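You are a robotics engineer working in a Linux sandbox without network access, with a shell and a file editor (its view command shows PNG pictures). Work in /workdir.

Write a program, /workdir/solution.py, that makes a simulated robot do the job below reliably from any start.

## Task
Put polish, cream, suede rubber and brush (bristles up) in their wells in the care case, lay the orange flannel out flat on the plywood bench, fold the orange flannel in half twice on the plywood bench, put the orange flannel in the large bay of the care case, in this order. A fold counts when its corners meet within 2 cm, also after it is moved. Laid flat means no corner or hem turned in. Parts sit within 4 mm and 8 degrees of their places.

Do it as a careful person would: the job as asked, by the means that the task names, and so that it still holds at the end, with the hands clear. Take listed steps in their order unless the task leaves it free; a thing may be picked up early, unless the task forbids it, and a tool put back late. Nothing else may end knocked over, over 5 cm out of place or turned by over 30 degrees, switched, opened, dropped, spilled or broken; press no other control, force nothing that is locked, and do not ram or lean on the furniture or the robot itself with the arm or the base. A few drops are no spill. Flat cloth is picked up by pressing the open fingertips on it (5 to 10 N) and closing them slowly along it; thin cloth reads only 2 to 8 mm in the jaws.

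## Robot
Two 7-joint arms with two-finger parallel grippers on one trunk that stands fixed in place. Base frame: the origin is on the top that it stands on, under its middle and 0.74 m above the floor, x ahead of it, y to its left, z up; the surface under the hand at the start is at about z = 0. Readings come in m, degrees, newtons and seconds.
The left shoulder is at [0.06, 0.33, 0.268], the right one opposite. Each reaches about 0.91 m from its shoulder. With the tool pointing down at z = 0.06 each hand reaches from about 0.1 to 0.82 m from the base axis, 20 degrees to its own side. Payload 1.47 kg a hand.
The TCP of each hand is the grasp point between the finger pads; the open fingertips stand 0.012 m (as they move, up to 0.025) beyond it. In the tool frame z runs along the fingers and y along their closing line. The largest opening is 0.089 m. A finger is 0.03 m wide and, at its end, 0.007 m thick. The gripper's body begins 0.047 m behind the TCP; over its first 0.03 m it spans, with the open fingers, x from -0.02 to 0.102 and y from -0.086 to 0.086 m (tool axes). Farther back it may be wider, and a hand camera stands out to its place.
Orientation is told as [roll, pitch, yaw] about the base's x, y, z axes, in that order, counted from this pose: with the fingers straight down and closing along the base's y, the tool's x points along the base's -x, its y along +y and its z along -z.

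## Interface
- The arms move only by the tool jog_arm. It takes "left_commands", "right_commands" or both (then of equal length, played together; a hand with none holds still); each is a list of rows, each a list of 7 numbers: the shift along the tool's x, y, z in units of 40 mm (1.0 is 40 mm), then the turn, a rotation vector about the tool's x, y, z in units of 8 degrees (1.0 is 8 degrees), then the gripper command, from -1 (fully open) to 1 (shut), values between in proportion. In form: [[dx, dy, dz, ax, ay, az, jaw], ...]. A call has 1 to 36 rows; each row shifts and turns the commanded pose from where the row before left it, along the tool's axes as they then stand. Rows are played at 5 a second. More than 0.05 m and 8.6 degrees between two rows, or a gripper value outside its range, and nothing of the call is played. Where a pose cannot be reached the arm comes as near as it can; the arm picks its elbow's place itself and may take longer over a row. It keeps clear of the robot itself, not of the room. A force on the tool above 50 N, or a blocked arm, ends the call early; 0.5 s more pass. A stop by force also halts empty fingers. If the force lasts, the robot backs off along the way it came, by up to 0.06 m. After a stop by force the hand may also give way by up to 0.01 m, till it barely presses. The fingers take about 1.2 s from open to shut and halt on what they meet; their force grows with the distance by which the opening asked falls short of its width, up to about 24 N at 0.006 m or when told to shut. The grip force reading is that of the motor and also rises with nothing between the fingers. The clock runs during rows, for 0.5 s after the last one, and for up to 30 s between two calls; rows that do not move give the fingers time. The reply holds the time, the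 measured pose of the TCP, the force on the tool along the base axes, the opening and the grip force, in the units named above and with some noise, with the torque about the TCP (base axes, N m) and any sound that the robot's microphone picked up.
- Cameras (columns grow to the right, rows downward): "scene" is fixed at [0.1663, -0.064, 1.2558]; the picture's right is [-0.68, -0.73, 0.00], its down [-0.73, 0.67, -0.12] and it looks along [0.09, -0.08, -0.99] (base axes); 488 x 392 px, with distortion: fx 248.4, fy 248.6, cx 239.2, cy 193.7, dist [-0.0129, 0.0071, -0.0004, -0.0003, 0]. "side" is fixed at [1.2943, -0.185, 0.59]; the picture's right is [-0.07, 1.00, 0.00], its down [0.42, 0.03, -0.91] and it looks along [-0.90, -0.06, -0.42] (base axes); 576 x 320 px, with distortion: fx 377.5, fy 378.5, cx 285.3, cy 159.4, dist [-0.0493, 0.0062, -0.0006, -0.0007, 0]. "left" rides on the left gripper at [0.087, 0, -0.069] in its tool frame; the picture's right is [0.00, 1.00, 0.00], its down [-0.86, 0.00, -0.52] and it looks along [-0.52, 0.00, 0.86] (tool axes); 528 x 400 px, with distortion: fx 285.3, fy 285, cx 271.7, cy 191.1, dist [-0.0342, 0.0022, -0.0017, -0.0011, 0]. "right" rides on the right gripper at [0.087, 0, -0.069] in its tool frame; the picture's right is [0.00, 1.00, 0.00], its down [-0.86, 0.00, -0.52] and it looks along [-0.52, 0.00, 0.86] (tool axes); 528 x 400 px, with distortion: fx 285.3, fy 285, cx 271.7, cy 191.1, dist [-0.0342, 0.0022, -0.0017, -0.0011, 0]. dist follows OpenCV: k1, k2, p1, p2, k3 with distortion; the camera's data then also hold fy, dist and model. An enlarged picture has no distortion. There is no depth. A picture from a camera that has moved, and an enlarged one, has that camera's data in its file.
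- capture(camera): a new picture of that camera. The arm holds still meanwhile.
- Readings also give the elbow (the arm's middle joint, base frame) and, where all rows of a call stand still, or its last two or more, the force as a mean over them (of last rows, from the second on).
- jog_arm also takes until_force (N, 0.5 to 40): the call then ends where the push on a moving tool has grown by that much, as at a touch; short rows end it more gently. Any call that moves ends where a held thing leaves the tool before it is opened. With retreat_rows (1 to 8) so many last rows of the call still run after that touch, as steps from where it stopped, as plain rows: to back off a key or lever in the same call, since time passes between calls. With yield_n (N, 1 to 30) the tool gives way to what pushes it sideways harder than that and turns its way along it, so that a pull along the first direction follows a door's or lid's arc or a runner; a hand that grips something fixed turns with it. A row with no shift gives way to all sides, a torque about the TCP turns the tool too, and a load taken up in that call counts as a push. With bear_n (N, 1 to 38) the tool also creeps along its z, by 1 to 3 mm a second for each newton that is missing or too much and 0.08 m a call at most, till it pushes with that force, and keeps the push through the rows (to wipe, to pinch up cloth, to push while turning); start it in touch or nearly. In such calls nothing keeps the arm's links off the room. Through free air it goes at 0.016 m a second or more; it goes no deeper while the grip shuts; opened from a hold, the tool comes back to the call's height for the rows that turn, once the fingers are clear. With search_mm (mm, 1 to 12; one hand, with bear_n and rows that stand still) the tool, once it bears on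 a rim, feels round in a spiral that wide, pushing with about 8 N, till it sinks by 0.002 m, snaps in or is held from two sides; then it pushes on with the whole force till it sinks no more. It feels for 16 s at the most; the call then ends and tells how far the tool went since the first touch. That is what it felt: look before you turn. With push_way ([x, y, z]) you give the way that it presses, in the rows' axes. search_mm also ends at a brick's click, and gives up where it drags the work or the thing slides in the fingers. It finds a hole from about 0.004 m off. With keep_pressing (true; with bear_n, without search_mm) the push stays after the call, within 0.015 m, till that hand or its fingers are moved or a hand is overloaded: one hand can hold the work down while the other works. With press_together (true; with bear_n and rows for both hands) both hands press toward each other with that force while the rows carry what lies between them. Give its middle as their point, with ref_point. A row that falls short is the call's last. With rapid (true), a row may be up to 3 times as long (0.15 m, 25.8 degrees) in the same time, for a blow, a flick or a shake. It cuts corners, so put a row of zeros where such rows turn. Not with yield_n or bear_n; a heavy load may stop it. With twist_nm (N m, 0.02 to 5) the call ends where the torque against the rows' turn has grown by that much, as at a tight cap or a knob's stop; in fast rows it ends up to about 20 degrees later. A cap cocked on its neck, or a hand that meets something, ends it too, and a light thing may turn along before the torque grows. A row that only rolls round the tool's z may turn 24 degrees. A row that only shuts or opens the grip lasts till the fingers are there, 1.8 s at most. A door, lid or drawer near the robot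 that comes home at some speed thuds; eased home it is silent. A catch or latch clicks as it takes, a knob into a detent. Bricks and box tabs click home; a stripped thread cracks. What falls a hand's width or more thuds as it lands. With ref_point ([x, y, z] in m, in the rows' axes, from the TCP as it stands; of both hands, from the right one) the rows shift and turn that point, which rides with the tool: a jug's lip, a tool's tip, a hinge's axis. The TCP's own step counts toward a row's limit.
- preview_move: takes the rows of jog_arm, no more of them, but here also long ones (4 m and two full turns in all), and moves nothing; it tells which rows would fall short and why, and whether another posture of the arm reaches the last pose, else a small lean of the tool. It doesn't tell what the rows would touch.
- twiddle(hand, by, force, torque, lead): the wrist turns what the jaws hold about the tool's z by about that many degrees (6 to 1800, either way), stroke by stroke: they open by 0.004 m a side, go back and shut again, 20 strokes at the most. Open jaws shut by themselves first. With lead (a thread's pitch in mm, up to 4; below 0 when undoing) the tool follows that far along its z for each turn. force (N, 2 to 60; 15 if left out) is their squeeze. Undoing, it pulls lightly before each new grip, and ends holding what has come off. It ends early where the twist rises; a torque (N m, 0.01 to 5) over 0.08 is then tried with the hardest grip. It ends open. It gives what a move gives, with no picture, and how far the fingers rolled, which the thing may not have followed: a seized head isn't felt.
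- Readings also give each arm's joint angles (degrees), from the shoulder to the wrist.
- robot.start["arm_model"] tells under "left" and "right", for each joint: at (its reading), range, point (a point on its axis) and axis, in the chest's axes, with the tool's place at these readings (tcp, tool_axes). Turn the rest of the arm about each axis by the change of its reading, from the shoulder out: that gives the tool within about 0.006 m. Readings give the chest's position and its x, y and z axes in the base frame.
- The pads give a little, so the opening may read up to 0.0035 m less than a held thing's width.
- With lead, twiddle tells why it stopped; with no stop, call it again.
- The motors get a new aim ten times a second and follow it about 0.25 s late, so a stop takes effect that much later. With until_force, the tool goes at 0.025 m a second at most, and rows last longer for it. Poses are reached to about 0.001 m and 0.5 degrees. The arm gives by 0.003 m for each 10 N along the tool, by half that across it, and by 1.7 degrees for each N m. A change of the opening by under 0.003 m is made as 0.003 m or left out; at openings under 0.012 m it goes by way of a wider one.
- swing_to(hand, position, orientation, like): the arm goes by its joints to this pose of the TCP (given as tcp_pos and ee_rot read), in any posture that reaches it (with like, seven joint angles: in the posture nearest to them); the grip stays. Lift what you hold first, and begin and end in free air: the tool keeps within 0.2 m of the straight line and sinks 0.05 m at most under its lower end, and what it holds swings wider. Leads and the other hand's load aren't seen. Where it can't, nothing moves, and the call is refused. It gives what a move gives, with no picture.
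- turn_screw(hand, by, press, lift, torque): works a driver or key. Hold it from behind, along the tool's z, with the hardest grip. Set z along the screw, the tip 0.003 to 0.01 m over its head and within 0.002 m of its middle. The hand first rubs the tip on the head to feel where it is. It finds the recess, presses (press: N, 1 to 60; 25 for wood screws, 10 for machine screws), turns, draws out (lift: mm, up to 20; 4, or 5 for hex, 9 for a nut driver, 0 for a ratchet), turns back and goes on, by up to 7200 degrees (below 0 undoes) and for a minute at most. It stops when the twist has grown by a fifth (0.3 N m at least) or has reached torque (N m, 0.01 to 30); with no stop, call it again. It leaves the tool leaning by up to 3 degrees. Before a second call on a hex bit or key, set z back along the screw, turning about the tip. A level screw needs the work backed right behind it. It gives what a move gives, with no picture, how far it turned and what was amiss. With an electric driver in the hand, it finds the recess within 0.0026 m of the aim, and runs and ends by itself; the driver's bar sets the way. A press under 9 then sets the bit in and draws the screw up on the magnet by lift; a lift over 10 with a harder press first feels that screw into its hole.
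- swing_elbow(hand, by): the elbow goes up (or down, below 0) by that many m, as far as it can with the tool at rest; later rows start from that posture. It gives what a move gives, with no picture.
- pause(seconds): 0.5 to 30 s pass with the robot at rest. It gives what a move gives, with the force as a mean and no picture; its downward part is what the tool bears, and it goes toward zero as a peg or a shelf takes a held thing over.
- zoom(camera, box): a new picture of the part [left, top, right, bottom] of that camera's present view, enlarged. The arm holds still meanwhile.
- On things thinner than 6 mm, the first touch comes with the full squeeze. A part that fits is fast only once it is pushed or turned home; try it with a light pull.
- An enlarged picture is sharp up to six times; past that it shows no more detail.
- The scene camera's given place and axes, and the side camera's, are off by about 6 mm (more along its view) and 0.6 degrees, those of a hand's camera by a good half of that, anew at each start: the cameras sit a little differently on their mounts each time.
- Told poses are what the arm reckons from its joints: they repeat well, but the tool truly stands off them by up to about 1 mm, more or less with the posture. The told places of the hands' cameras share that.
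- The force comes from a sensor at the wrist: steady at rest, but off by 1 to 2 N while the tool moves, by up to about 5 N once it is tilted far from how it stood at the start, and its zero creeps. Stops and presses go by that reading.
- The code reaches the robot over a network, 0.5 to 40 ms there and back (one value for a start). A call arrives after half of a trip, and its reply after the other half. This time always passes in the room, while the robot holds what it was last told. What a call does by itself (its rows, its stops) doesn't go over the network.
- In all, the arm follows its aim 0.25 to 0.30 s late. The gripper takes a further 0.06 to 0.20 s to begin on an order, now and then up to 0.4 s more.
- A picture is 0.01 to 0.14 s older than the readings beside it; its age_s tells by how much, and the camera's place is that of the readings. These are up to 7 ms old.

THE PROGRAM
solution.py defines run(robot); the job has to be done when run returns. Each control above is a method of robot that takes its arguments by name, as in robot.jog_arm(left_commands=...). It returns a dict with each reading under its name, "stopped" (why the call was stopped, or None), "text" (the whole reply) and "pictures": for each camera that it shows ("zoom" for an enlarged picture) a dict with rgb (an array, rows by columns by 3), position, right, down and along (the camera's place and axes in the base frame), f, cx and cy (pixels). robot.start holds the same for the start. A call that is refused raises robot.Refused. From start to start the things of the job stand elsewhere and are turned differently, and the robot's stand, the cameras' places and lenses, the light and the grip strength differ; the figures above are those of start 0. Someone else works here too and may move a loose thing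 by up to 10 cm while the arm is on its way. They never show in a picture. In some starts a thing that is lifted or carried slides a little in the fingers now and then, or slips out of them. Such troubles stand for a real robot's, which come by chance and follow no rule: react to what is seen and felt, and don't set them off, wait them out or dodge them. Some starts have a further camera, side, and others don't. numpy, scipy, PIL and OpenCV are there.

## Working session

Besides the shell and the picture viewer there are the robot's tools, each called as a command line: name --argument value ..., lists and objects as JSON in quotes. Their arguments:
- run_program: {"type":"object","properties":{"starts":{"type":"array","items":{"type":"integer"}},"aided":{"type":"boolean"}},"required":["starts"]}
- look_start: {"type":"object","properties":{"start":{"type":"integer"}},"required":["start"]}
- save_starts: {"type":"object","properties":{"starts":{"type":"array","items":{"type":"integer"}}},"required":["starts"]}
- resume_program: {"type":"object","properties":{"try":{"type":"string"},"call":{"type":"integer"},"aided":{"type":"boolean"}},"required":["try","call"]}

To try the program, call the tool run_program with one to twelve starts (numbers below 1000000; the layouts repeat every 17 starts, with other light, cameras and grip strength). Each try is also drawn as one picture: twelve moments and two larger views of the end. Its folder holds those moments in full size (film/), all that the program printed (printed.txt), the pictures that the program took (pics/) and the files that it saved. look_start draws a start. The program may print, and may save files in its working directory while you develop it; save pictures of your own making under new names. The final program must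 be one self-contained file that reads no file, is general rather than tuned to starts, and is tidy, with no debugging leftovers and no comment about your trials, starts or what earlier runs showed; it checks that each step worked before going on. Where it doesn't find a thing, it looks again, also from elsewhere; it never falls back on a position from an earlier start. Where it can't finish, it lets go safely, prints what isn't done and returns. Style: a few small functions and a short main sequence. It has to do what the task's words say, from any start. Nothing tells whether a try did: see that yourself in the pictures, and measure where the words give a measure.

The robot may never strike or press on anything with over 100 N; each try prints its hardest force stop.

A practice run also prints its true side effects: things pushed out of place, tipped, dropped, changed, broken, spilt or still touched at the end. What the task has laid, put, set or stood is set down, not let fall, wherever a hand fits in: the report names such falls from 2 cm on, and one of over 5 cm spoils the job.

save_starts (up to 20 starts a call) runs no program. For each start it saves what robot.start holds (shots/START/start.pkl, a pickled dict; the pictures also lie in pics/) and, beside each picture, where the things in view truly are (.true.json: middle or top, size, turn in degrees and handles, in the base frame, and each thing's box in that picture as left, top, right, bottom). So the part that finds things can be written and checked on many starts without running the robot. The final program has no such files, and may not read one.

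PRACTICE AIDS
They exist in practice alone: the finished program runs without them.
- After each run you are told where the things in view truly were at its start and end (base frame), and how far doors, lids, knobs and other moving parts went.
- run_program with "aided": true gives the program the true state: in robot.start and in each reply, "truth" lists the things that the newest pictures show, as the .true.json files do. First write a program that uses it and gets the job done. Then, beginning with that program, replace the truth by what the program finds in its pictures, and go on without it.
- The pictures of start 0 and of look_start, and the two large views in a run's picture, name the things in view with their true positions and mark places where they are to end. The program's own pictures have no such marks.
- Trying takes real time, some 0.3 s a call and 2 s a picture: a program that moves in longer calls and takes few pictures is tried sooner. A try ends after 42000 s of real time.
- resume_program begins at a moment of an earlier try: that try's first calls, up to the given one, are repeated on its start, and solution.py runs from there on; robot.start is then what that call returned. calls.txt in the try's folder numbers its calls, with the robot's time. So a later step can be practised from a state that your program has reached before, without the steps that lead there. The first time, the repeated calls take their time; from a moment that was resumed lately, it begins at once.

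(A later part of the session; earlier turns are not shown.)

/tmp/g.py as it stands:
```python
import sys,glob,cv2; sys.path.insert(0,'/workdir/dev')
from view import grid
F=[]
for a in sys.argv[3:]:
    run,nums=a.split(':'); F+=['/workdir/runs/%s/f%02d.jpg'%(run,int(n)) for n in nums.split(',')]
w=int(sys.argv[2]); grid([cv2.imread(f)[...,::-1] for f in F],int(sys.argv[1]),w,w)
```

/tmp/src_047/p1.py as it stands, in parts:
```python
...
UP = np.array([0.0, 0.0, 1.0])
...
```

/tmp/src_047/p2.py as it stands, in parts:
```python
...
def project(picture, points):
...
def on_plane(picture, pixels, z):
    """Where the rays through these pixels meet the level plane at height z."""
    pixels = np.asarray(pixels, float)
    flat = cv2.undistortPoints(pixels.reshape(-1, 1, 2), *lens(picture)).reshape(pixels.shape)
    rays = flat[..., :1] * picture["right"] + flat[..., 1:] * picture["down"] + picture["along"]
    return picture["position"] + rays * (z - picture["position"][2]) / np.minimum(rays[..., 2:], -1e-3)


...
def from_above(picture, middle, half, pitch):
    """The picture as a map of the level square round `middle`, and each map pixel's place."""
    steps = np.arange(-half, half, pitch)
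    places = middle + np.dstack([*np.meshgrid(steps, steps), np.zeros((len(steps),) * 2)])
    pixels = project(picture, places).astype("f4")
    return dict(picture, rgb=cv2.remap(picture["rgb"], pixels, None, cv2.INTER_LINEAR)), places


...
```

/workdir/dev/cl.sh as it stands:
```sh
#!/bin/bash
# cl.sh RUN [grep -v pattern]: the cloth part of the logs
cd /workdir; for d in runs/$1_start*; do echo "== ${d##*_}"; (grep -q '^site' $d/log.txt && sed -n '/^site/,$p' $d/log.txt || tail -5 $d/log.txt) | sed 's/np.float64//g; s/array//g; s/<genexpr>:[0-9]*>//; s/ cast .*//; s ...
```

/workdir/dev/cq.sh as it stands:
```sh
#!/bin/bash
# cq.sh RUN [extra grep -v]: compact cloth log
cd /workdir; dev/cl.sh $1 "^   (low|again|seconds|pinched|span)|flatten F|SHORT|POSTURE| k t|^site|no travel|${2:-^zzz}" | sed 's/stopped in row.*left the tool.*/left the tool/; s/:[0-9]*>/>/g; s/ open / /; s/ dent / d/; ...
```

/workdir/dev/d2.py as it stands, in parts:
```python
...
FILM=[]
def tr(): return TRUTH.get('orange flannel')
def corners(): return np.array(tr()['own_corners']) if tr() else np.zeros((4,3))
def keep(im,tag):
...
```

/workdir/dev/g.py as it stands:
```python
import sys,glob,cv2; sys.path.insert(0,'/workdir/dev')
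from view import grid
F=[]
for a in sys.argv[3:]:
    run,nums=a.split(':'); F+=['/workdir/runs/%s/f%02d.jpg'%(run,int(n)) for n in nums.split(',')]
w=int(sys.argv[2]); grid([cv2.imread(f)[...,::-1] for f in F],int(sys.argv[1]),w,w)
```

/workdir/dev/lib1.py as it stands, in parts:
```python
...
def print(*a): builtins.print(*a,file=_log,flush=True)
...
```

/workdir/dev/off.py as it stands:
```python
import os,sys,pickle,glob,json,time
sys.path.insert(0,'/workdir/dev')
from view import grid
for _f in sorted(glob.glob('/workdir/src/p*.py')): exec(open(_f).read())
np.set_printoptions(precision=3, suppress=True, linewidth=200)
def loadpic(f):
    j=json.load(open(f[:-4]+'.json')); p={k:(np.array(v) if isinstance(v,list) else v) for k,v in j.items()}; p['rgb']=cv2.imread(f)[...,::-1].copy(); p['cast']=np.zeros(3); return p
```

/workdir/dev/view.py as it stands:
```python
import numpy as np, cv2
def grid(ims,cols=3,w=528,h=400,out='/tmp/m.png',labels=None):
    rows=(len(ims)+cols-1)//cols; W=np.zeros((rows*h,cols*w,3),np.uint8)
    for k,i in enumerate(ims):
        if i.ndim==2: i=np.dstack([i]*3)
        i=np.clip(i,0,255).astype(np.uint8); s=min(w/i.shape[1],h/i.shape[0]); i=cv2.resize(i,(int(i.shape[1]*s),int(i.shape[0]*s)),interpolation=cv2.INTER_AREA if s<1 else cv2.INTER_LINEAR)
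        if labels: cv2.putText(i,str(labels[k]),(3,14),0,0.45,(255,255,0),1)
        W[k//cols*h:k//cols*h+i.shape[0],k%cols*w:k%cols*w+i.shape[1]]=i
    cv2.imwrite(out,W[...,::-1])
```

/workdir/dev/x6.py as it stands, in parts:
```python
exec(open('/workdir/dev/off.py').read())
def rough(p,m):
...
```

```bash
cd /workdir; sh dev/cq.sh 050
```

```text
== start0 
#0 t263 [207,175] d64 r27 s27 [] 0.28 g [98,110] z [1,1,11,5] bench 
#2 t346 [259,256] d50 r27 s67 [] 0.67 g [145,223] z [2,3,1,4] EDGE 
#3 t406 [295,224] d12 r9 s74 [] 0.77 g [239,240] z [-71,-73,2,1] 
#4 t435 [299,298] d15 r12 s100 [0] 1.00 g [284,292] z [1,1,2,1] fold_once pin z [6,6] [0.0024,0.0024] 
#5 t485 [297,152] d6 r9 s51 [1] 0.51 top-low [[2,-10,2],[-6,-2,2]] fold_again 
#6 t505 [291,151] d11 r18 s49 [] 0.51 top-low [[-2,-5,7],[-5,2,2]] 
#7 t522 [280,151] d15 r22 s46 [] 0.49 top-low [[0,-4,8],[-4,3,2]] MISHAP t522 fold_again>slide_to_edge:1345 [0.0887,0.0396] 
#8 t524 [280,151] d15 r21 s46 [] 0.49 top-low [[0,-4,8],[-4,3,2]] flatten True 
#9 t565 [248,199] d75 r26 s38 [] 0.39 g [48,116] z [11,3,6,3] bench 
#10 t628 [281,176] d98 r22 s35 [] 0.35 g [47,127] z [25,1,1,27] no plan {'left': 8} STOP t 645.5 left the tool bench 
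#12 t724 [286,93] d24 r22 s25 [] 0.26 g [67,90] z [13,1,4,1] bench 
#13 t784 [312,111] d47 r26 s30 [] 0.30 g [60,86] z [1,1,1,1] no plan {'left': 8} bench 
#15 t895 [244,235] d136 r25 s35 [] 0.36 g [86,155] z [2,1,7,-4] MISHAP t1000 flatten>spread>hang_up>pinch>pinch:1132 [0.0041,0.0] 
#17 t1016 [284,179] d78 r18 s42 [] 0.42 g [107,132] z [1,1,1,4] flatten True 
#18 t1065 [233,160] d41 r25 s31 [] 0.32 g [48,82] z [3,31,1,1] STOP t 1087.9 left the tool MISHAP t1088 flatten>trail>go:1088 [0.0,0.0405] 
#19 t1109 [304,143] d61 r25 s34 [] 0.36 g [24,103] z [3,13,1,1] bench 
#21 t1188 [278,140] d33 r23 s39 [] 0.39 g [29,45] z [6,17,1,1] bench 
#22 t1291 [303,212] d97 r26 s51 [] 0.52 g [19,176] z [3,15,9,1] END t1293 0.52 g [19,176] z [3,15,9,1] 
== start1 
#0 t291 [225,156] d61 r24 s26 [] 0.26 g [95,114] z [13,1,1,2] STOP t 327.3 left the tool MISHAP t327 flatten>trail>go:1088 [0.0,0.0887] 
#1 t355 [171,153] d53 r22 s19 [] 0.20 g [38,58] z [6,1,1,14] bench 
#3 t452 [293,250] d57 r20 s73 [] 0.72 g [145,167] z [3,2,17,1] EDGE 
#4 t534 [293,224] d7 r6 s74 [] 0.77 g [242,245] z [3,1,-72,-72] 
#5 t563 [298,296] d9 r8 s99 [0] 0.98 g [290,290] z [3,1,1,3] fold_once pin z [6,5] [0.0023,0.0023] 
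#6 t614 [300,151] d11 r5 s51 [1] 0.52 top-low [[1,1,2],[-1,6,1]] fold_again 
#7 t637 [293,151] d11 r19 s49 [] 0.51 top-low [[3,1,4],[4,4,2]] 
#8 t657 [274,150] d11 r15 s46 [] 0.50 top-low [[5,4,5],[4,4,2]] MISHAP t657 fold_again>slide_to_edge:1345 [0.0887,0.04] 
#9 t660 [274,151] d11 r15 s46 [] 0.50 top-low [[5,4,5],[4,4,2]] flatten True 
#10 t710 [228,174] d43 r26 s35 [] 0.35 g [57,78] z [15,20,1,1] bench 
#12 t826 [253,167] d42 r22 s39 [] 0.39 g [99,104] z [1,26,2,5] bench 
#14 t922 [317,111] d41 r24 s31 [] 0.31 g [77,117] z [1,1,20,1] MISHAP t966 flatten>trail>pinch>pinch:1132 [0.0,0.0887] 
#15 t977 [309,111] d45 r24 s30 [] 0.30 g [78,114] z [1,1,2,1] bench 
#16 t1034 [316,159] d96 r23 s32 [] 0.34 g [108,114] z [1,5,23,1] bench 
#18 t1113 [292,259] d40 r26 s81 [] 0.81 g [211,232] z [1,1,1,11] EDGE 
#19 t1166 [297,236] d17 r11 s77 [] 0.80 g [231,248] z [1,9,-58,-73] 
#20 t1195 [297,295] d23 r15 s98 [] 0.97 g [280,283] z [1,1,1,1] EDGE 
#21 t1248 [297,237] d10 r7 s79 [] 0.82 g [238,239] z [1,6,-56,-58] 
#22 t1277 [297,296] d23 r16 s98 [] 0.97 g [279,280] z [1,1,2,1] END t1280 0.97 g [279,280] z [1,1,2,1] 
== start2 
#0 t273 [205,177] d79 r23 s30 [] 0.30 g [97,107] z [1,2,11,6] bench 
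#2 t349 [255,254] d109 r26 s48 [] 0.49 g [142,152] z [14,1,1,1] bench 
#3 t409 [307,243] d36 r23 s77 [] 0.76 g [151,205] z [7,2,1,3] no plan {'left': 6} bench 
#5 t498 [313,155] d101 r25 s32 [] 0.33 g [68,149] z [21,1,10,1] bench 
#7 t580 [294,282] d28 r25 s87 [] 0.86 g [224,261] z [1,1,1,1] bench 
#9 t662 [327,144] d67 r21 s39 [] 0.39 g [42,108] z [1,4,1,1] bench 
#10 t713 [336,135] d70 r24 s36 [] 0.36 g [48,93] z [2,3,1,1] flatten True STOP t 738.9 left the tool MISHAP t739 flatten>trail>go:1088 [0.0,0.04] 
#11 t767 [177,144] d51 r25 s20 [] 0.20 g [33,68] z [5,1,1,3] bench 
#13 t893 [306,151] d77 r26 s38 [] 0.38 g [108,118] z [1,28,25,17] bench 
#14 t947 [282,256] d61 r25 s65 [] 0.64 g [203,203] z [9,28,16,15] EDGE 
#15 t1003 [293,206] d35 r18 s64 [] 0.67 g [214,224] z [-86,28,11,-63] 
#16 t1033 [299,295] d36 r14 s97 [] 0.95 g [258,262] z [8,27,12,19] EDGE 
#17 t1084 [299,237] d36 r13 s78 [] 0.78 g [226,254] z [-57,24,12,-54] 
#18 t1111 [299,297] d39 r12 s98 [] 0.96 g [256,261] z [5,25,12,13] EDGE 
#19 t1167 [299,237] d36 r11 s78 [] 0.80 g [229,254] z [-57,26,13,-54] 
#20 t1195 [299,297] d38 r12 s98 [] 0.97 g [258,261] z [4,26,12,11] EDGE 
#21 t1247 [300,237] d36 r11 s78 [] 0.80 g [230,253] z [-56,26,13,-54] 
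#22 t1274 [298,298] d38 r11 s98 [] 0.97 g [258,261] z [4,26,12,11] END t1278 0.97 g [258,261] z [4,26,12,11] 
== start3 
#0 t220 [209,173] d63 r29 s28 [] 0.28 g [105,113] z [1,2,2,2] bench 
#2 t296 [308,222] d60 r26 s62 [] 0.61 g [88,208] z [1,19,1,2] EDGE 
#3 t377 [293,233] d73 r24 s65 [] 0.68 g [123,235] z [1,29,4,-57] 
#4 t405 [298,296] d42 r9 s96 [] 0.95 g [220,284] z [1,5,3,2] EDGE 
#5 t455 [300,226] d11 r7 s75 [] 0.78 g [233,245] z [-70,-74,4,1] 
#6 t485 [301,298] d7 r6 s102 [0] 1.00 g [293,294] z [1,1,4,1] fold_once MISHAP t512 fold_once>hang_up>pinch>pinch:1132 [0.0024,0.0] 
#7 t526 [301,286] d8 r18 s96 [] 0.95 g [277,279] z [1,1,4,1] EDGE 
#8 t579 [298,240] d7 r5 s81 [] 0.83 g [244,246] z [-58,-57,4,1] 
#9 t608 [299,299] d7 r3 s102 [0] 1.00 g [295,295] z [1,1,4,1] fold_once pin z [5,5] [0.0024,0.0024] 
#10 t659 [300,152] d7 r3 s51 [1] 0.52 top-low [[0,-3,2],[-3,-1,5]] fold_again 
#11 t680 [295,152] d7 r11 s50 [1] 0.51 top-low [[-1,-1,3],[-2,1,5]] 
#12 t698 [283,152] d9 r29 s47 [] 0.50 top-low [[2,2,5],[-2,1,5]] MISHAP t698 fold_again>slide_to_edge:1345 [0.0888,0.04] 
#13 t700 [282,152] d9 r29 s47 [] 0.50 top-low [[2,2,5],[-2,1,5]] flatten True 
#14 t742 [254,205] d66 r24 s41 [] 0.41 g [81,137] z [2,1,1,9] no plan {'left': 6} bench 
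#16 t863 [268,165] d107 r26 s33 [] 0.33 g [45,104] z [2,1,1,26] bench 
#17 t915 [267,252] d79 r26 s56 [] 0.58 g [163,175] z [-78,1,2,2] bench 
#18 t969 [299,267] d19 r16 s89 [] 0.89 g [218,237] z [1,1,3,13] EDGE 
#19 t1019 [297,246] d40 r19 s75 [] 0.79 g [234,261] z [3,2,-46,-85] 
#20 t1048 [299,299] d12 r15 s100 [0] 1.00 g [287,290] z [1,1,3,-3] fold_once pin z [5,6] [0.0024,0.0024] 
#21 t1099 [299,152] d8 r9 s51 [1] 0.51 top-low [[-3,-5,3],[-4,3,1]] fold_again 
#22 t1120 [296,152] d9 r10 s50 [1] 0.51 top-low [[-5,-1,4],[-1,5,1]] END t1123 0.51 top-low [[-5,-1,4],[-1,5,1]] 
== start4 
#0 t345 [194,188] d56 r24 s33 [] 0.33 g [97,112] z [1,2,23,3] bench 
#2 t425 [289,279] d141 r21 s62 [] 0.61 g [114,192] z [1,36,1,2] MISHAP t476 flatten>trail>pinch>pinch:1132 [0.0,0.0404] 
#3 t487 [289,286] d133 r23 s66 [] 0.66 g [113,208] z [1,31,1,1] EDGE 
#4 t579 [290,259] d83 r24 s59 [] 0.59 g [69,183] z [3,9,1,22] 
#5 t610 [295,264] d101 r24 s61 [] 0.60 g [97,178] z [8,8,1,21] bench 
#6 t681 [300,231] d11 r25 s77 [] 0.76 g [183,191] z [1,8,6,3] EDGE 
#7 t734 [300,224] d8 r8 s76 [] 0.78 g [231,240] z [-73,-72,1,6] 
#8 t763 [301,299] d12 r14 s100 [0] 0.99 g [286,286] z [1,1,1,6] fold_once pin z [4,5] [0.0023,0.0023] 
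#9 t819 [302,152] d8 r6 s51 [1] 0.52 top-low [[3,-4,10],[2,-3,1]] fold_again 
#10 t841 [300,152] d9 r8 s50 [1] 0.51 top-low [[0,-5,20],[-1,-4,1]] faces 0.0029 [0.4 0. 1.4] pin z [9] [0.0029] 
#11 t870 [155,154] d7 r10 s26 [2] 0.26 G 18 [[-7,0,10],[8,3,1],[5,1,2],[-7,-4,1]] put_in_bay 
#12 t893 [155,152] d9 r8 s26 [2] 0.27 G 18 [[7,0,10],[-8,-2,1],[-5,-1,2],[6,3,-1]] faces 0.004 [-0.4 0. 2.8] 
#13 t952 [151,147] d6 r4 s25 [2] 0.26 G 18 [[5,3,30],[-5,-5,18],[-3,-4,19],[3,5,18]] END t956 0.26 G 18 [[5,3,30],[-5,-5,18],[-3,-4,19],[3,5,18]] 
== start5 
#0 t300 [202,177] d72 r27 s27 [] 0.27 g [98,120] z [1,2,1,4] bench STOP t 367.2 left the tool MISHAP t367 flatten>spread>lay_out>lay_out>go:1088 [0.0,0.0026] 
#2 t392 [173,115] d50 r20 s17 [] 0.17 g [36,40] z [1,1,1,2] no plan {'left': 6} bench 
#4 t483 [284,252] d81 r28 s59 [] 0.59 g [161,166] z [8,16,-1,4] bench 
#6 t566 [295,281] d31 r23 s87 [] 0.86 g [257,265] z [1,1,1,4] EDGE 
#7 t614 [294,212] d15 r11 s70 [] 0.75 g [229,237] z [9,-78,-80,1] 
#8 t644 [299,294] d14 r10 s98 [0] 0.97 g [285,287] z [9,1,9,1] fold_once pin z [5,8] [0.0026,0.0029] 
#9 t699 [301,154] d13 r6 s50 [1] 0.50 top-low [[4,5,7],[-5,9,1]] fold_again 
#10 t722 [298,153] d13 r18 s49 [1] 0.50 top-low [[8,2,5],[3,10,1]] 
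#11 t740 [292,151] d23 r24 s47 [] 0.49 top-low [[9,4,3],[2,9,1]] MISHAP t740 fold_again>slide_to_edge:1345 [0.089,0.0403] 
#12 t743 [292,151] d23 r23 s47 [] 0.49 top-low [[9,4,3],[2,9,1]] flatten True 
#13 t789 [205,166] d59 r28 s25 [] 0.26 g [9,56] z [12,5,1,5] STOP t 840.1 left the tool MISHAP t840 flatten>trail>go:1088 [0.0,0.0403] 
#14 t866 [192,135] d34 r25 s26 [] 0.27 g [19,58] z [6,1,1,1] bench 
#16 t949 [230,220] d84 r26 s38 [] 0.38 g [106,161] z [20,1,1,22] bench 
#17 t1008 [277,191] d66 r25 s40 [] 0.41 g [66,114] z [8,1,9,12] bench 
#18 t1081 [296,159] d80 r25 s31 [] 0.32 g [128,129] z [5,4,4,1] bench 
#20 t1158 [294,209] d72 r27 s49 [] 0.49 g [80,145] z [1,1,4,1] flatten True 
#21 t1200 [276,135] d55 r26 s29 [] 0.29 g [84,90] z [9,5,1,3] bench 
#22 t1268 [302,145] d94 r20 s27 [] 0.28 g [104,115] z [11,1,7,7] END t1272 0.28 g [104,115] z [11,1,7,7] 
== start6 
#0 t266 [199,178] d42 r26 s30 [] 0.30 g [104,105] z [1,2,10,3] STOP t 354.6 left the tool MISHAP t355 flatten>spread>hang_up>pinch>pinch>go:1088 [0.0024,0.0] 
#2 t371 [343,188] d90 r26 s52 [] 0.52 g [92,141] z [1,2,1,1] bench 
#4 t452 [294,274] d75 r27 s78 [] 0.78 g [188,225] z [13,1,2,1] bench 
#6 t551 [375,151] d89 r24 s39 [] 0.39 g [69,130] z [59,5,1,1] bench 
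#8 t653 [301,291] d66 r17 s82 [] 0.80 g [225,243] z [9,1,14,27] EDGE 
#9 t708 [300,239] d58 r22 s66 [] 0.67 g [124,212] z [0,1,15,6] 
#10 t740 [302,270] d29 r20 s85 [] 0.84 g [211,240] z [1,1,3,1] EDGE 
#11 t807 [298,215] d22 r28 s68 [] 0.71 g [178,194] z [3,1,3,-20] 
#12 t836 [295,283] d29 r18 s89 [] 0.87 g [227,265] z [1,1,3,1] no plan {'left': 6} bench 
#14 t936 [270,255] d84 r23 s63 [] 0.62 g [96,201] z [1,1,1,1] bench 
#16 t1022 [292,214] d62 r23 s54 [] 0.53 g [69,179] z [1,3,5,1] bench 
#17 t1087 [302,218] d40 r27 s67 [] 0.66 g [85,191] z [13,3,13,5] EDGE 
#18 t1135 [293,262] d56 r21 s73 [] 0.76 g [208,267] z [-99,5,13,-22] 
#19 t1164 [298,297] d41 r15 s96 [] 0.95 g [260,266] z [-11,3,13,21] EDGE 
#20 t1220 [293,221] d29 r13 s71 [] 0.73 g [216,239] z [-83,6,13,-52] 
#21 t1249 [299,298] d35 r10 s98 [] 0.96 g [264,266] z [1,3,13,15] EDGE 
#22 t1310 [301,227] d28 r10 s74 [] 0.77 g [230,234] z [-65,6,12,-51] END t1312 0.77 g [230,234] z [-65,6,12,-51] 
== start7 
#0 t352 [240,177] d91 r28 s31 [] 0.31 g [109,110] z [12,1,5,1] bench 
#2 t437 [282,219] d93 r24 s48 [] 0.47 g [64,150] z [7,1,1,1] bench 
#4 t561 [317,175] d106 r27 s42 [] 0.42 g [86,100] z [1,14,17,1] STOP t 611.6 left the tool bench 
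#6 t657 [257,251] d39 r26 s60 [] 0.60 g [190,206] z [8,8,1,11] bench 
#7 t744 [283,234] d36 r22 s67 [] 0.66 g [182,209] z [1,1,12,1] bench 
#9 t846 [276,220] d42 r27 s59 [] 0.58 g [91,206] z [1,1,2,1] bench 
#11 t937 [315,187] d81 r22 s48 [] 0.48 g [101,151] z [2,1,3,25] flatten True 
#12 t1022 [274,211] d81 r24 s50 [] 0.50 g [90,96] z [2,18,1,20] bench 
#14 t1112 [282,243] d78 r26 s62 [] 0.62 g [76,223] z [12,12,1,1] EDGE 
#15 t1165 [294,220] d17 r12 s69 [] 0.72 g [212,215] z [-68,-87,15,3] 
#16 t1194 [297,297] d17 r15 s97 [] 0.97 g [277,279] z [1,-12,15,2] EDGE 
#17 t1245 [300,224] d7 r7 s75 [] 0.78 g [228,240] z [9,7,-70,-70] 
#18 t1274 [300,296] d16 r15 s99 [] 0.98 g [285,287] z [9,7,-3,3] EDGE 
#19 t1321 [300,222] d8 r9 s75 [] 0.77 g [222,228] z [-69,-71,11,2] 
#20 t1350 [300,297] d13 r21 s100 [] 0.99 g [281,289] z [1,1,1,2] EDGE 
#21 t1399 [297,239] d10 r8 s80 [] 0.82 g [236,241] z [-57,-53,11,2] 
#22 t1431 [301,296] d14 r20 s99 [] 0.99 g [279,290] z [1,1,1,2] END t1434 0.99 g [279,290] z [1,1,1,2] 
== start8 
#0 t333 [234,159] d72 r27 s28 [] 0.29 g [104,110] z [7,2,6,5] bench 
#2 t441 [279,213] d126 r26 s40 [] 0.41 g [78,206] z [20,1,41,2] bench 
#3 t511 [295,241] d20 r15 s78 [] 0.77 g [180,187] z [1,2,6,1] EDGE 
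#4 t560 [301,230] d13 r11 s77 [] 0.81 g [241,252] z [-56,1,12,-71] 
#5 t591 [297,296] d9 r7 s99 [0] 1.00 g [287,290] z [1,1,12,3] fold_once pin z [6,6] [0.0025,0.0025] 
#6 t645 [299,150] d8 r4 s50 [1] 0.51 top-low [[0,-2,2],[3,5,12]] fold_again 
#7 t666 [294,150] d9 r11 s49 [1] 0.51 top-low [[1,1,7],[5,1,11]] 
#8 t685 [286,150] d17 r26 s47 [] 0.50 top-low [[4,4,8],[6,0,12]] MISHAP t685 fold_again>slide_to_edge:1345 [0.0887,0.04] 
#9 t688 [286,150] d17 r25 s47 [] 0.50 top-low [[4,4,8],[6,0,12]] flatten True 
#10 t734 [250,177] d55 r27 s38 [] 0.39 g [30,122] z [1,5,11,4] bench 
#12 t829 [248,240] d145 r26 s39 [] 0.41 g [106,131] z [1,9,35,1] STOP t 904.3 left the tool MISHAP t904 flatten>spread>hang_up>go:1088 [0.0,0.002] 
#14 t930 [152,133] d34 r23 s19 [] 0.20 g [38,42] z [1,1,1,24] bench 
#16 t1023 [285,146] d46 r22 s32 [] 0.33 g [92,98] z [21,3,5,19] bench 
#17 t1078 [313,185] d104 r24 s36 [] 0.37 g [63,163] z [4,2,5,21] bench 
#18 t1154 [303,236] d17 r16 s75 [] 0.76 g [174,176] z [1,2,1,11] EDGE 
#19 t1202 [298,232] d15 r13 s76 [] 0.80 g [244,252] z [2,-69,-58,10] 
#20 t1231 [295,295] d16 r22 s95 [] 0.96 g [277,291] z [3,1,1,9] EDGE 
#21 t1285 [296,235] d7 r7 s78 [] 0.82 g [239,242] z [3,-59,-56,9] 
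#22 t1312 [295,295] d17 r22 s95 [] 0.94 g [276,288] z [3,1,1,9] END t1316 0.94 g [276,288] z [3,1,1,9] 
== start9 
#0 t224 [196,191] d73 r25 s30 [] 0.30 g [109,111] z [1,2,3,4] bench 
#2 t302 [301,273] d34 r27 s88 [] 0.87 g [242,250] z [4,2,2,2] EDGE 
#3 t348 [301,224] d13 r7 s76 [] 0.78 g [240,241] z [-71,-72,1,1] 
#4 t379 [300,299] d15 r10 s101 [0] 1.00 g [286,291] z [-1,1,1,1] fold_once pin z [5,6] [0.0024,0.0024] 
#5 t429 [303,153] d7 r7 s52 [1] 0.52 top-low [[1,-12,2],[-4,-4,2]] fold_again 
#6 t450 [298,153] d9 r13 s51 [1] 0.52 top-low [[-5,-8,7],[-6,0,2]] 
#7 t468 [290,152] d14 r27 s49 [] 0.51 top-low [[-1,-5,9],[-6,1,2]] MISHAP t468 fold_again>slide_to_edge:1345 [0.0887,0.0405] 
#8 t471 [291,152] d15 r27 s49 [] 0.51 top-low [[-1,-5,9],[-6,1,2]] flatten True 
#9 t512 [239,190] d61 r29 s38 [] 0.38 g [58,111] z [1,1,6,22] bench 
#11 t626 [290,236] d34 r22 s67 [] 0.67 g [175,186] z [17,1,2,1] EDGE 
#12 t682 [296,233] d34 r11 s72 [] 0.75 g [217,237] z [-63,1,18,-78] 
#13 t711 [299,298] d34 r9 s99 [] 0.99 g [256,258] z [-1,1,1,10] no plan {'left': 6} STOP t 798.1 left the tool MISHAP t798 flatten>spread>hang_up>go:1088 [0.0,0.0024] 
#15 t829 [159,146] d50 r24 s20 [] 0.20 g [22,42] z [1,1,1,13] bench 
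#17 t913 [293,279] d45 r25 s85 [] 0.83 g [231,234] z [1,3,17,1] bench 
#19 t1003 [337,186] d115 r24 s40 [] 0.40 g [73,168] z [1,3,37,7] flatten True 
#20 t1043 [215,128] d41 r25 s22 [] 0.23 g [56,121] z [1,12,13,45] bench 
#22 t1139 [290,247] d40 r25 s70 [] 0.70 g [201,224] z [1,4,1,1] END t1142 0.70 g [201,224] z [1,4,1,1] 
```

```bash
cd /workdir; python dev/g.py 6 266 050_start0:5,6,7 050_start1:6,7,8 050_start3:10,11,12 050_start9:5,6,7 050_start2:22 050_start6:21 050_start1:22 050_start9:13 050_start7:22 050_start8:22
```

```text
(no output)
```

View /tmp/m.png

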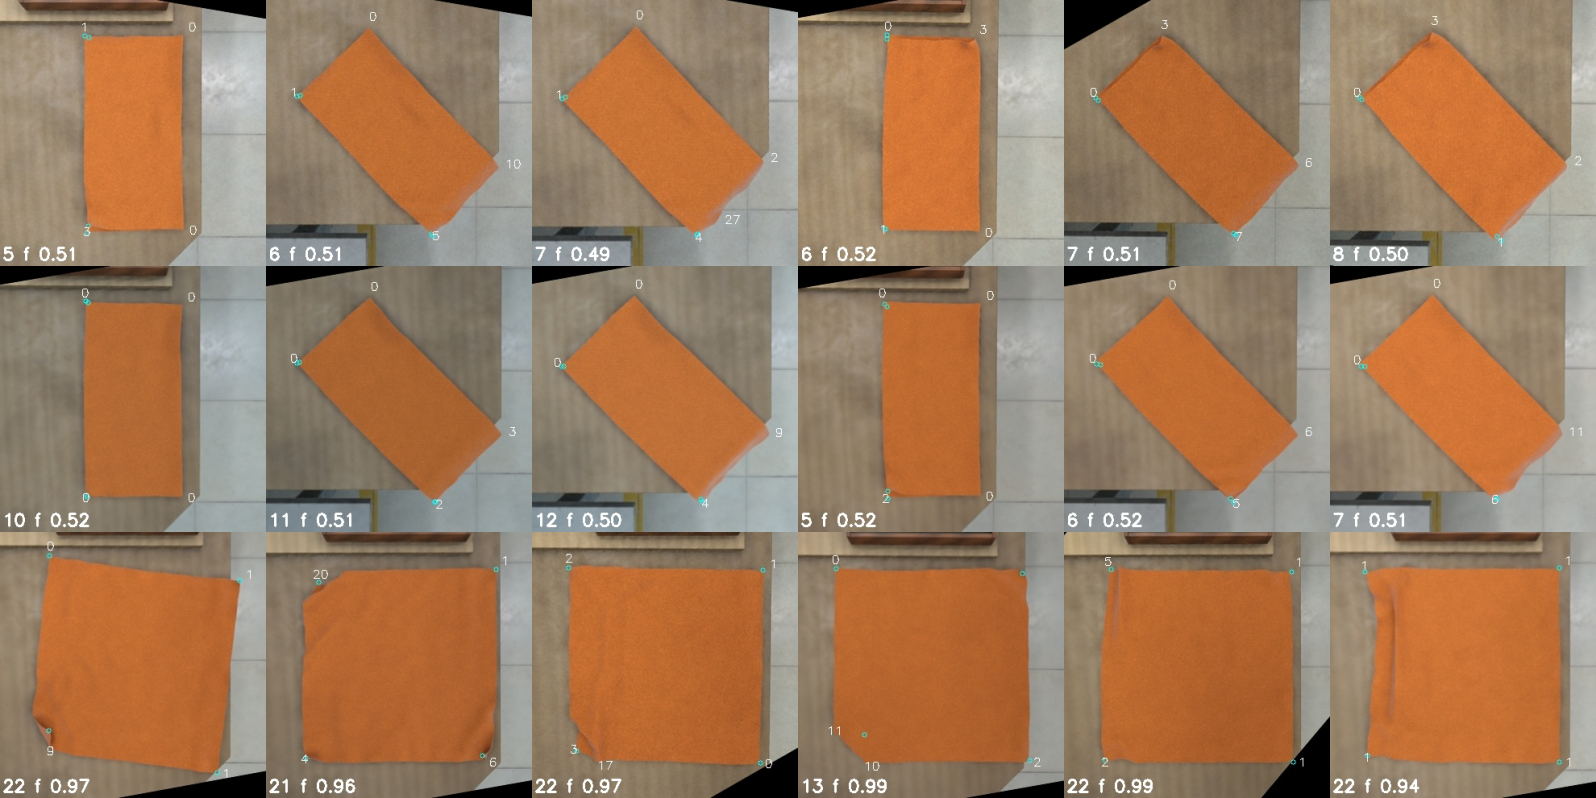

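```bash
cd /workdir; python dev/g.py 6 266 050_start0:0,1,2 050_start2:0,1,2 050_start3:0,1,2 050_start4:0,1,2 050_start6:0,1,2 050_start7:0,1,2 050_start8:0,1,2 050_start9:0,1,2 050_start1:1,2,3 050_start5:2,3,4; for s in 0 2 3 4 6 7 8 9; do awk '/^#2/{exit} /^#0/{f=1} f&&/pinched|again|seconds|span/{printf "%s",$0}' runs/050_start$s/log.txt | sed "s/  */ /g; s/^/$s:/"; echo; done
```

```text
0: pinched {'l': 0.0024} seconds [0, 0] pinched {'r': 0.002} span 0.166
2: pinched {'l': 0.0023} seconds [3, 5, 6, 0, 0] pinched {'r': 0.0032} span 0.257
3: pinched {'l': 0.0024} seconds [0, 0] pinched {'r': 0.0019} span 0.246
4: pinched {'l': 0.0023} seconds [4, 9, 0, 0] pinched {'r': 0.0029} span 0.257
6: pinched {'l': 0.0024} seconds [0, 0] again {'r': 0.0337} {'l': 0.0024, 'r': 0.0009} again {'r': 0.0343} {'l': 0.0024, 'r': 0.0079}
7: pinched {'l': 0.0043} seconds [0, 0] pinched {'r': 0.002} span 0.166
8: again {'l': 0.0333} {'l': 0.0} again {'l': 0.0335} {'l': 0.0085} pinched {'l': 0.002} seconds [1, 4, 0, 0] pinched {'r': 0.0027} span 0.257
9: pinched {'l': 0.0024} seconds [0, 0, 1, 0, 0] pinched {'r': 0.0024} span 0.233
```

View /tmp/m.png

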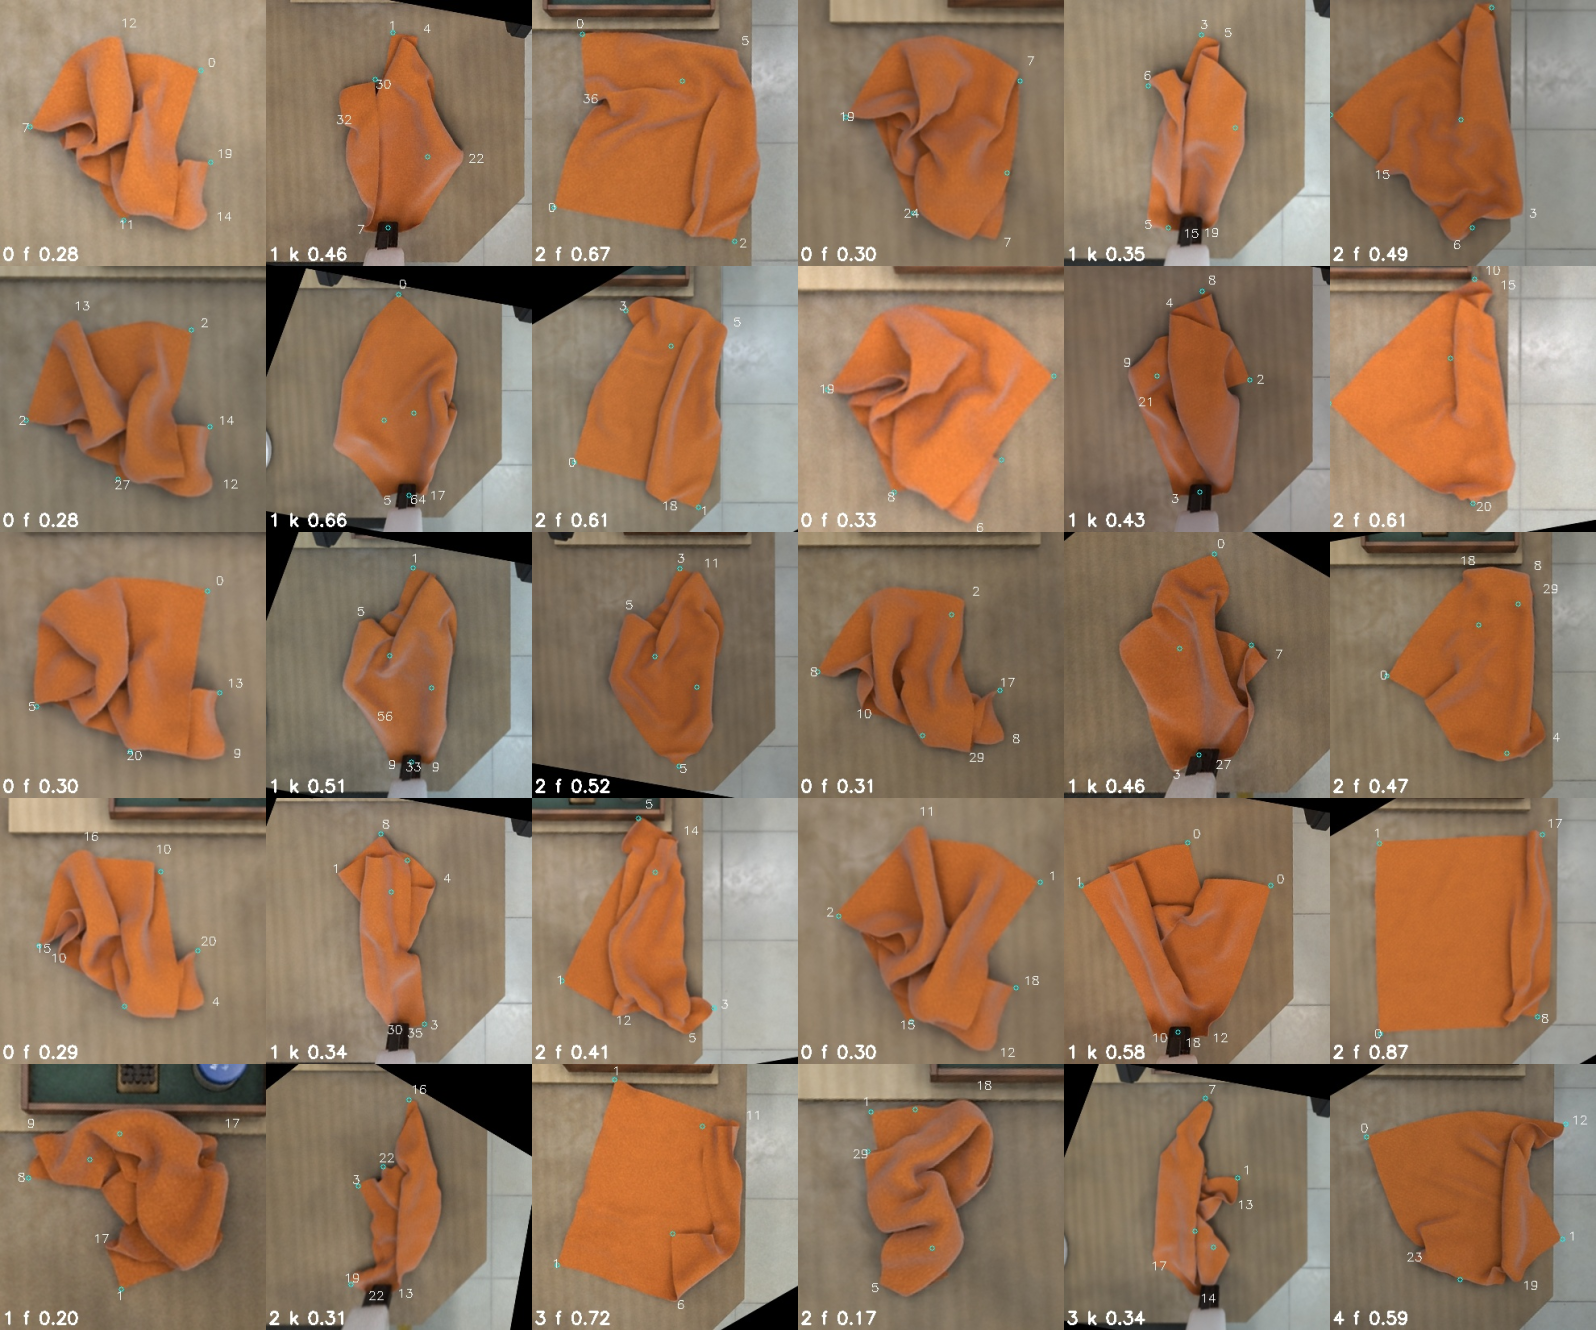

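```bash
cd /workdir; python - <<'EOF'
exec(open('/workdir/dev/off.py').read())
ims=[]
for f in ['050_start%d'%k for k in (1,2,4,5,7,8)]+['047_start10','050_start0']:
    p,t,m=pickle.load(open('runs/%s/top_00f.pkl'%f,'rb')); C=np.array(t['own_corners']); c=np.array(t['centre'])*[1,1,0]
    plan,pl=from_above(p,c+0.002*UP,0.14,0.0007); im=plan['rgb'].copy()
    for i,k in enumerate(on_plane(p,project(p,C),0.002)):
        q=tuple(((k-pl[0,0])[:2]/0.0007).round().astype(int).tolist()); cv2.circle(im,q,7,(0,255,255),1); cv2.putText(im,str(i),(q[0]+6,q[1]-6),0,0.5,(0,0,255),1)
    ims.append(im)
grid(ims,4,400,400)
import json
for s in range(17):
    fs=glob.glob('shots/%d/pics/*scene*.true.json'%s)
    if fs:
        j=json.load(open(fs[0])); j=j if isinstance(j,list) else j.get('things',j)
        t=[x for x in j if x['name']=='orange flannel'][0]; print(s,(np.array(t['own_corners'])*1000).round().astype(int).tolist())
EOF
```

```text
0 [[432, 246, 1], [340, 307, 1], [243, 209, 11], [421, 149, 5]]
1 [[348, 184, 13], [241, 222, 1], [165, 89, 1], [339, 90, 2]]
2 [[351, 185, 1], [253, 227, 2], [185, 129, 10], [363, 89, 6]]
3 [[406, 188, 1], [308, 244, 2], [210, 181, 2], [386, 85, 2]]
4 [[392, 196, 1], [285, 228, 2], [223, 127, 23], [443, 113, 3]]
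5 [[339, 163, 1], [253, 209, 2], [144, 153, 1], [285, 56, 4]]
6 [[365, 192, 1], [273, 252, 2], [180, 205, 10], [352, 89, 3]]
7 [[505, 155, 12], [412, 210, 1], [284, 132, 5], [447, 62, 1]]
8 [[391, 169, 7], [304, 236, 2], [202, 164, 6], [347, 75, 5]]
9 [[413, 255, 1], [307, 289, 2], [235, 183, 3], [436, 149, 4]]
10 [[373, 253, 1], [268, 269, 2], [210, 138, 1], [411, 174, 4]]
11 [[472, 214, 1], [364, 272, 2], [271, 184, 1], [473, 125, 3]]
12 [[370, 157, 1], [267, 213, 2], [181, 149, 3], [359, 62, 4]]
13 [[339, 167, 1], [255, 222, 2], [184, 150, 48], [342, 73, 5]]
14 [[348, 229, 6], [242, 277, 2], [155, 143, 1], [361, 150, 3]]
15 [[368, 234, 5], [283, 296, 2], [268, 214, 44], [347, 147, 4]]
16 [[382, 260, 1], [273, 290, 2], [244, 266, 25], [394, 145, 3]]
```

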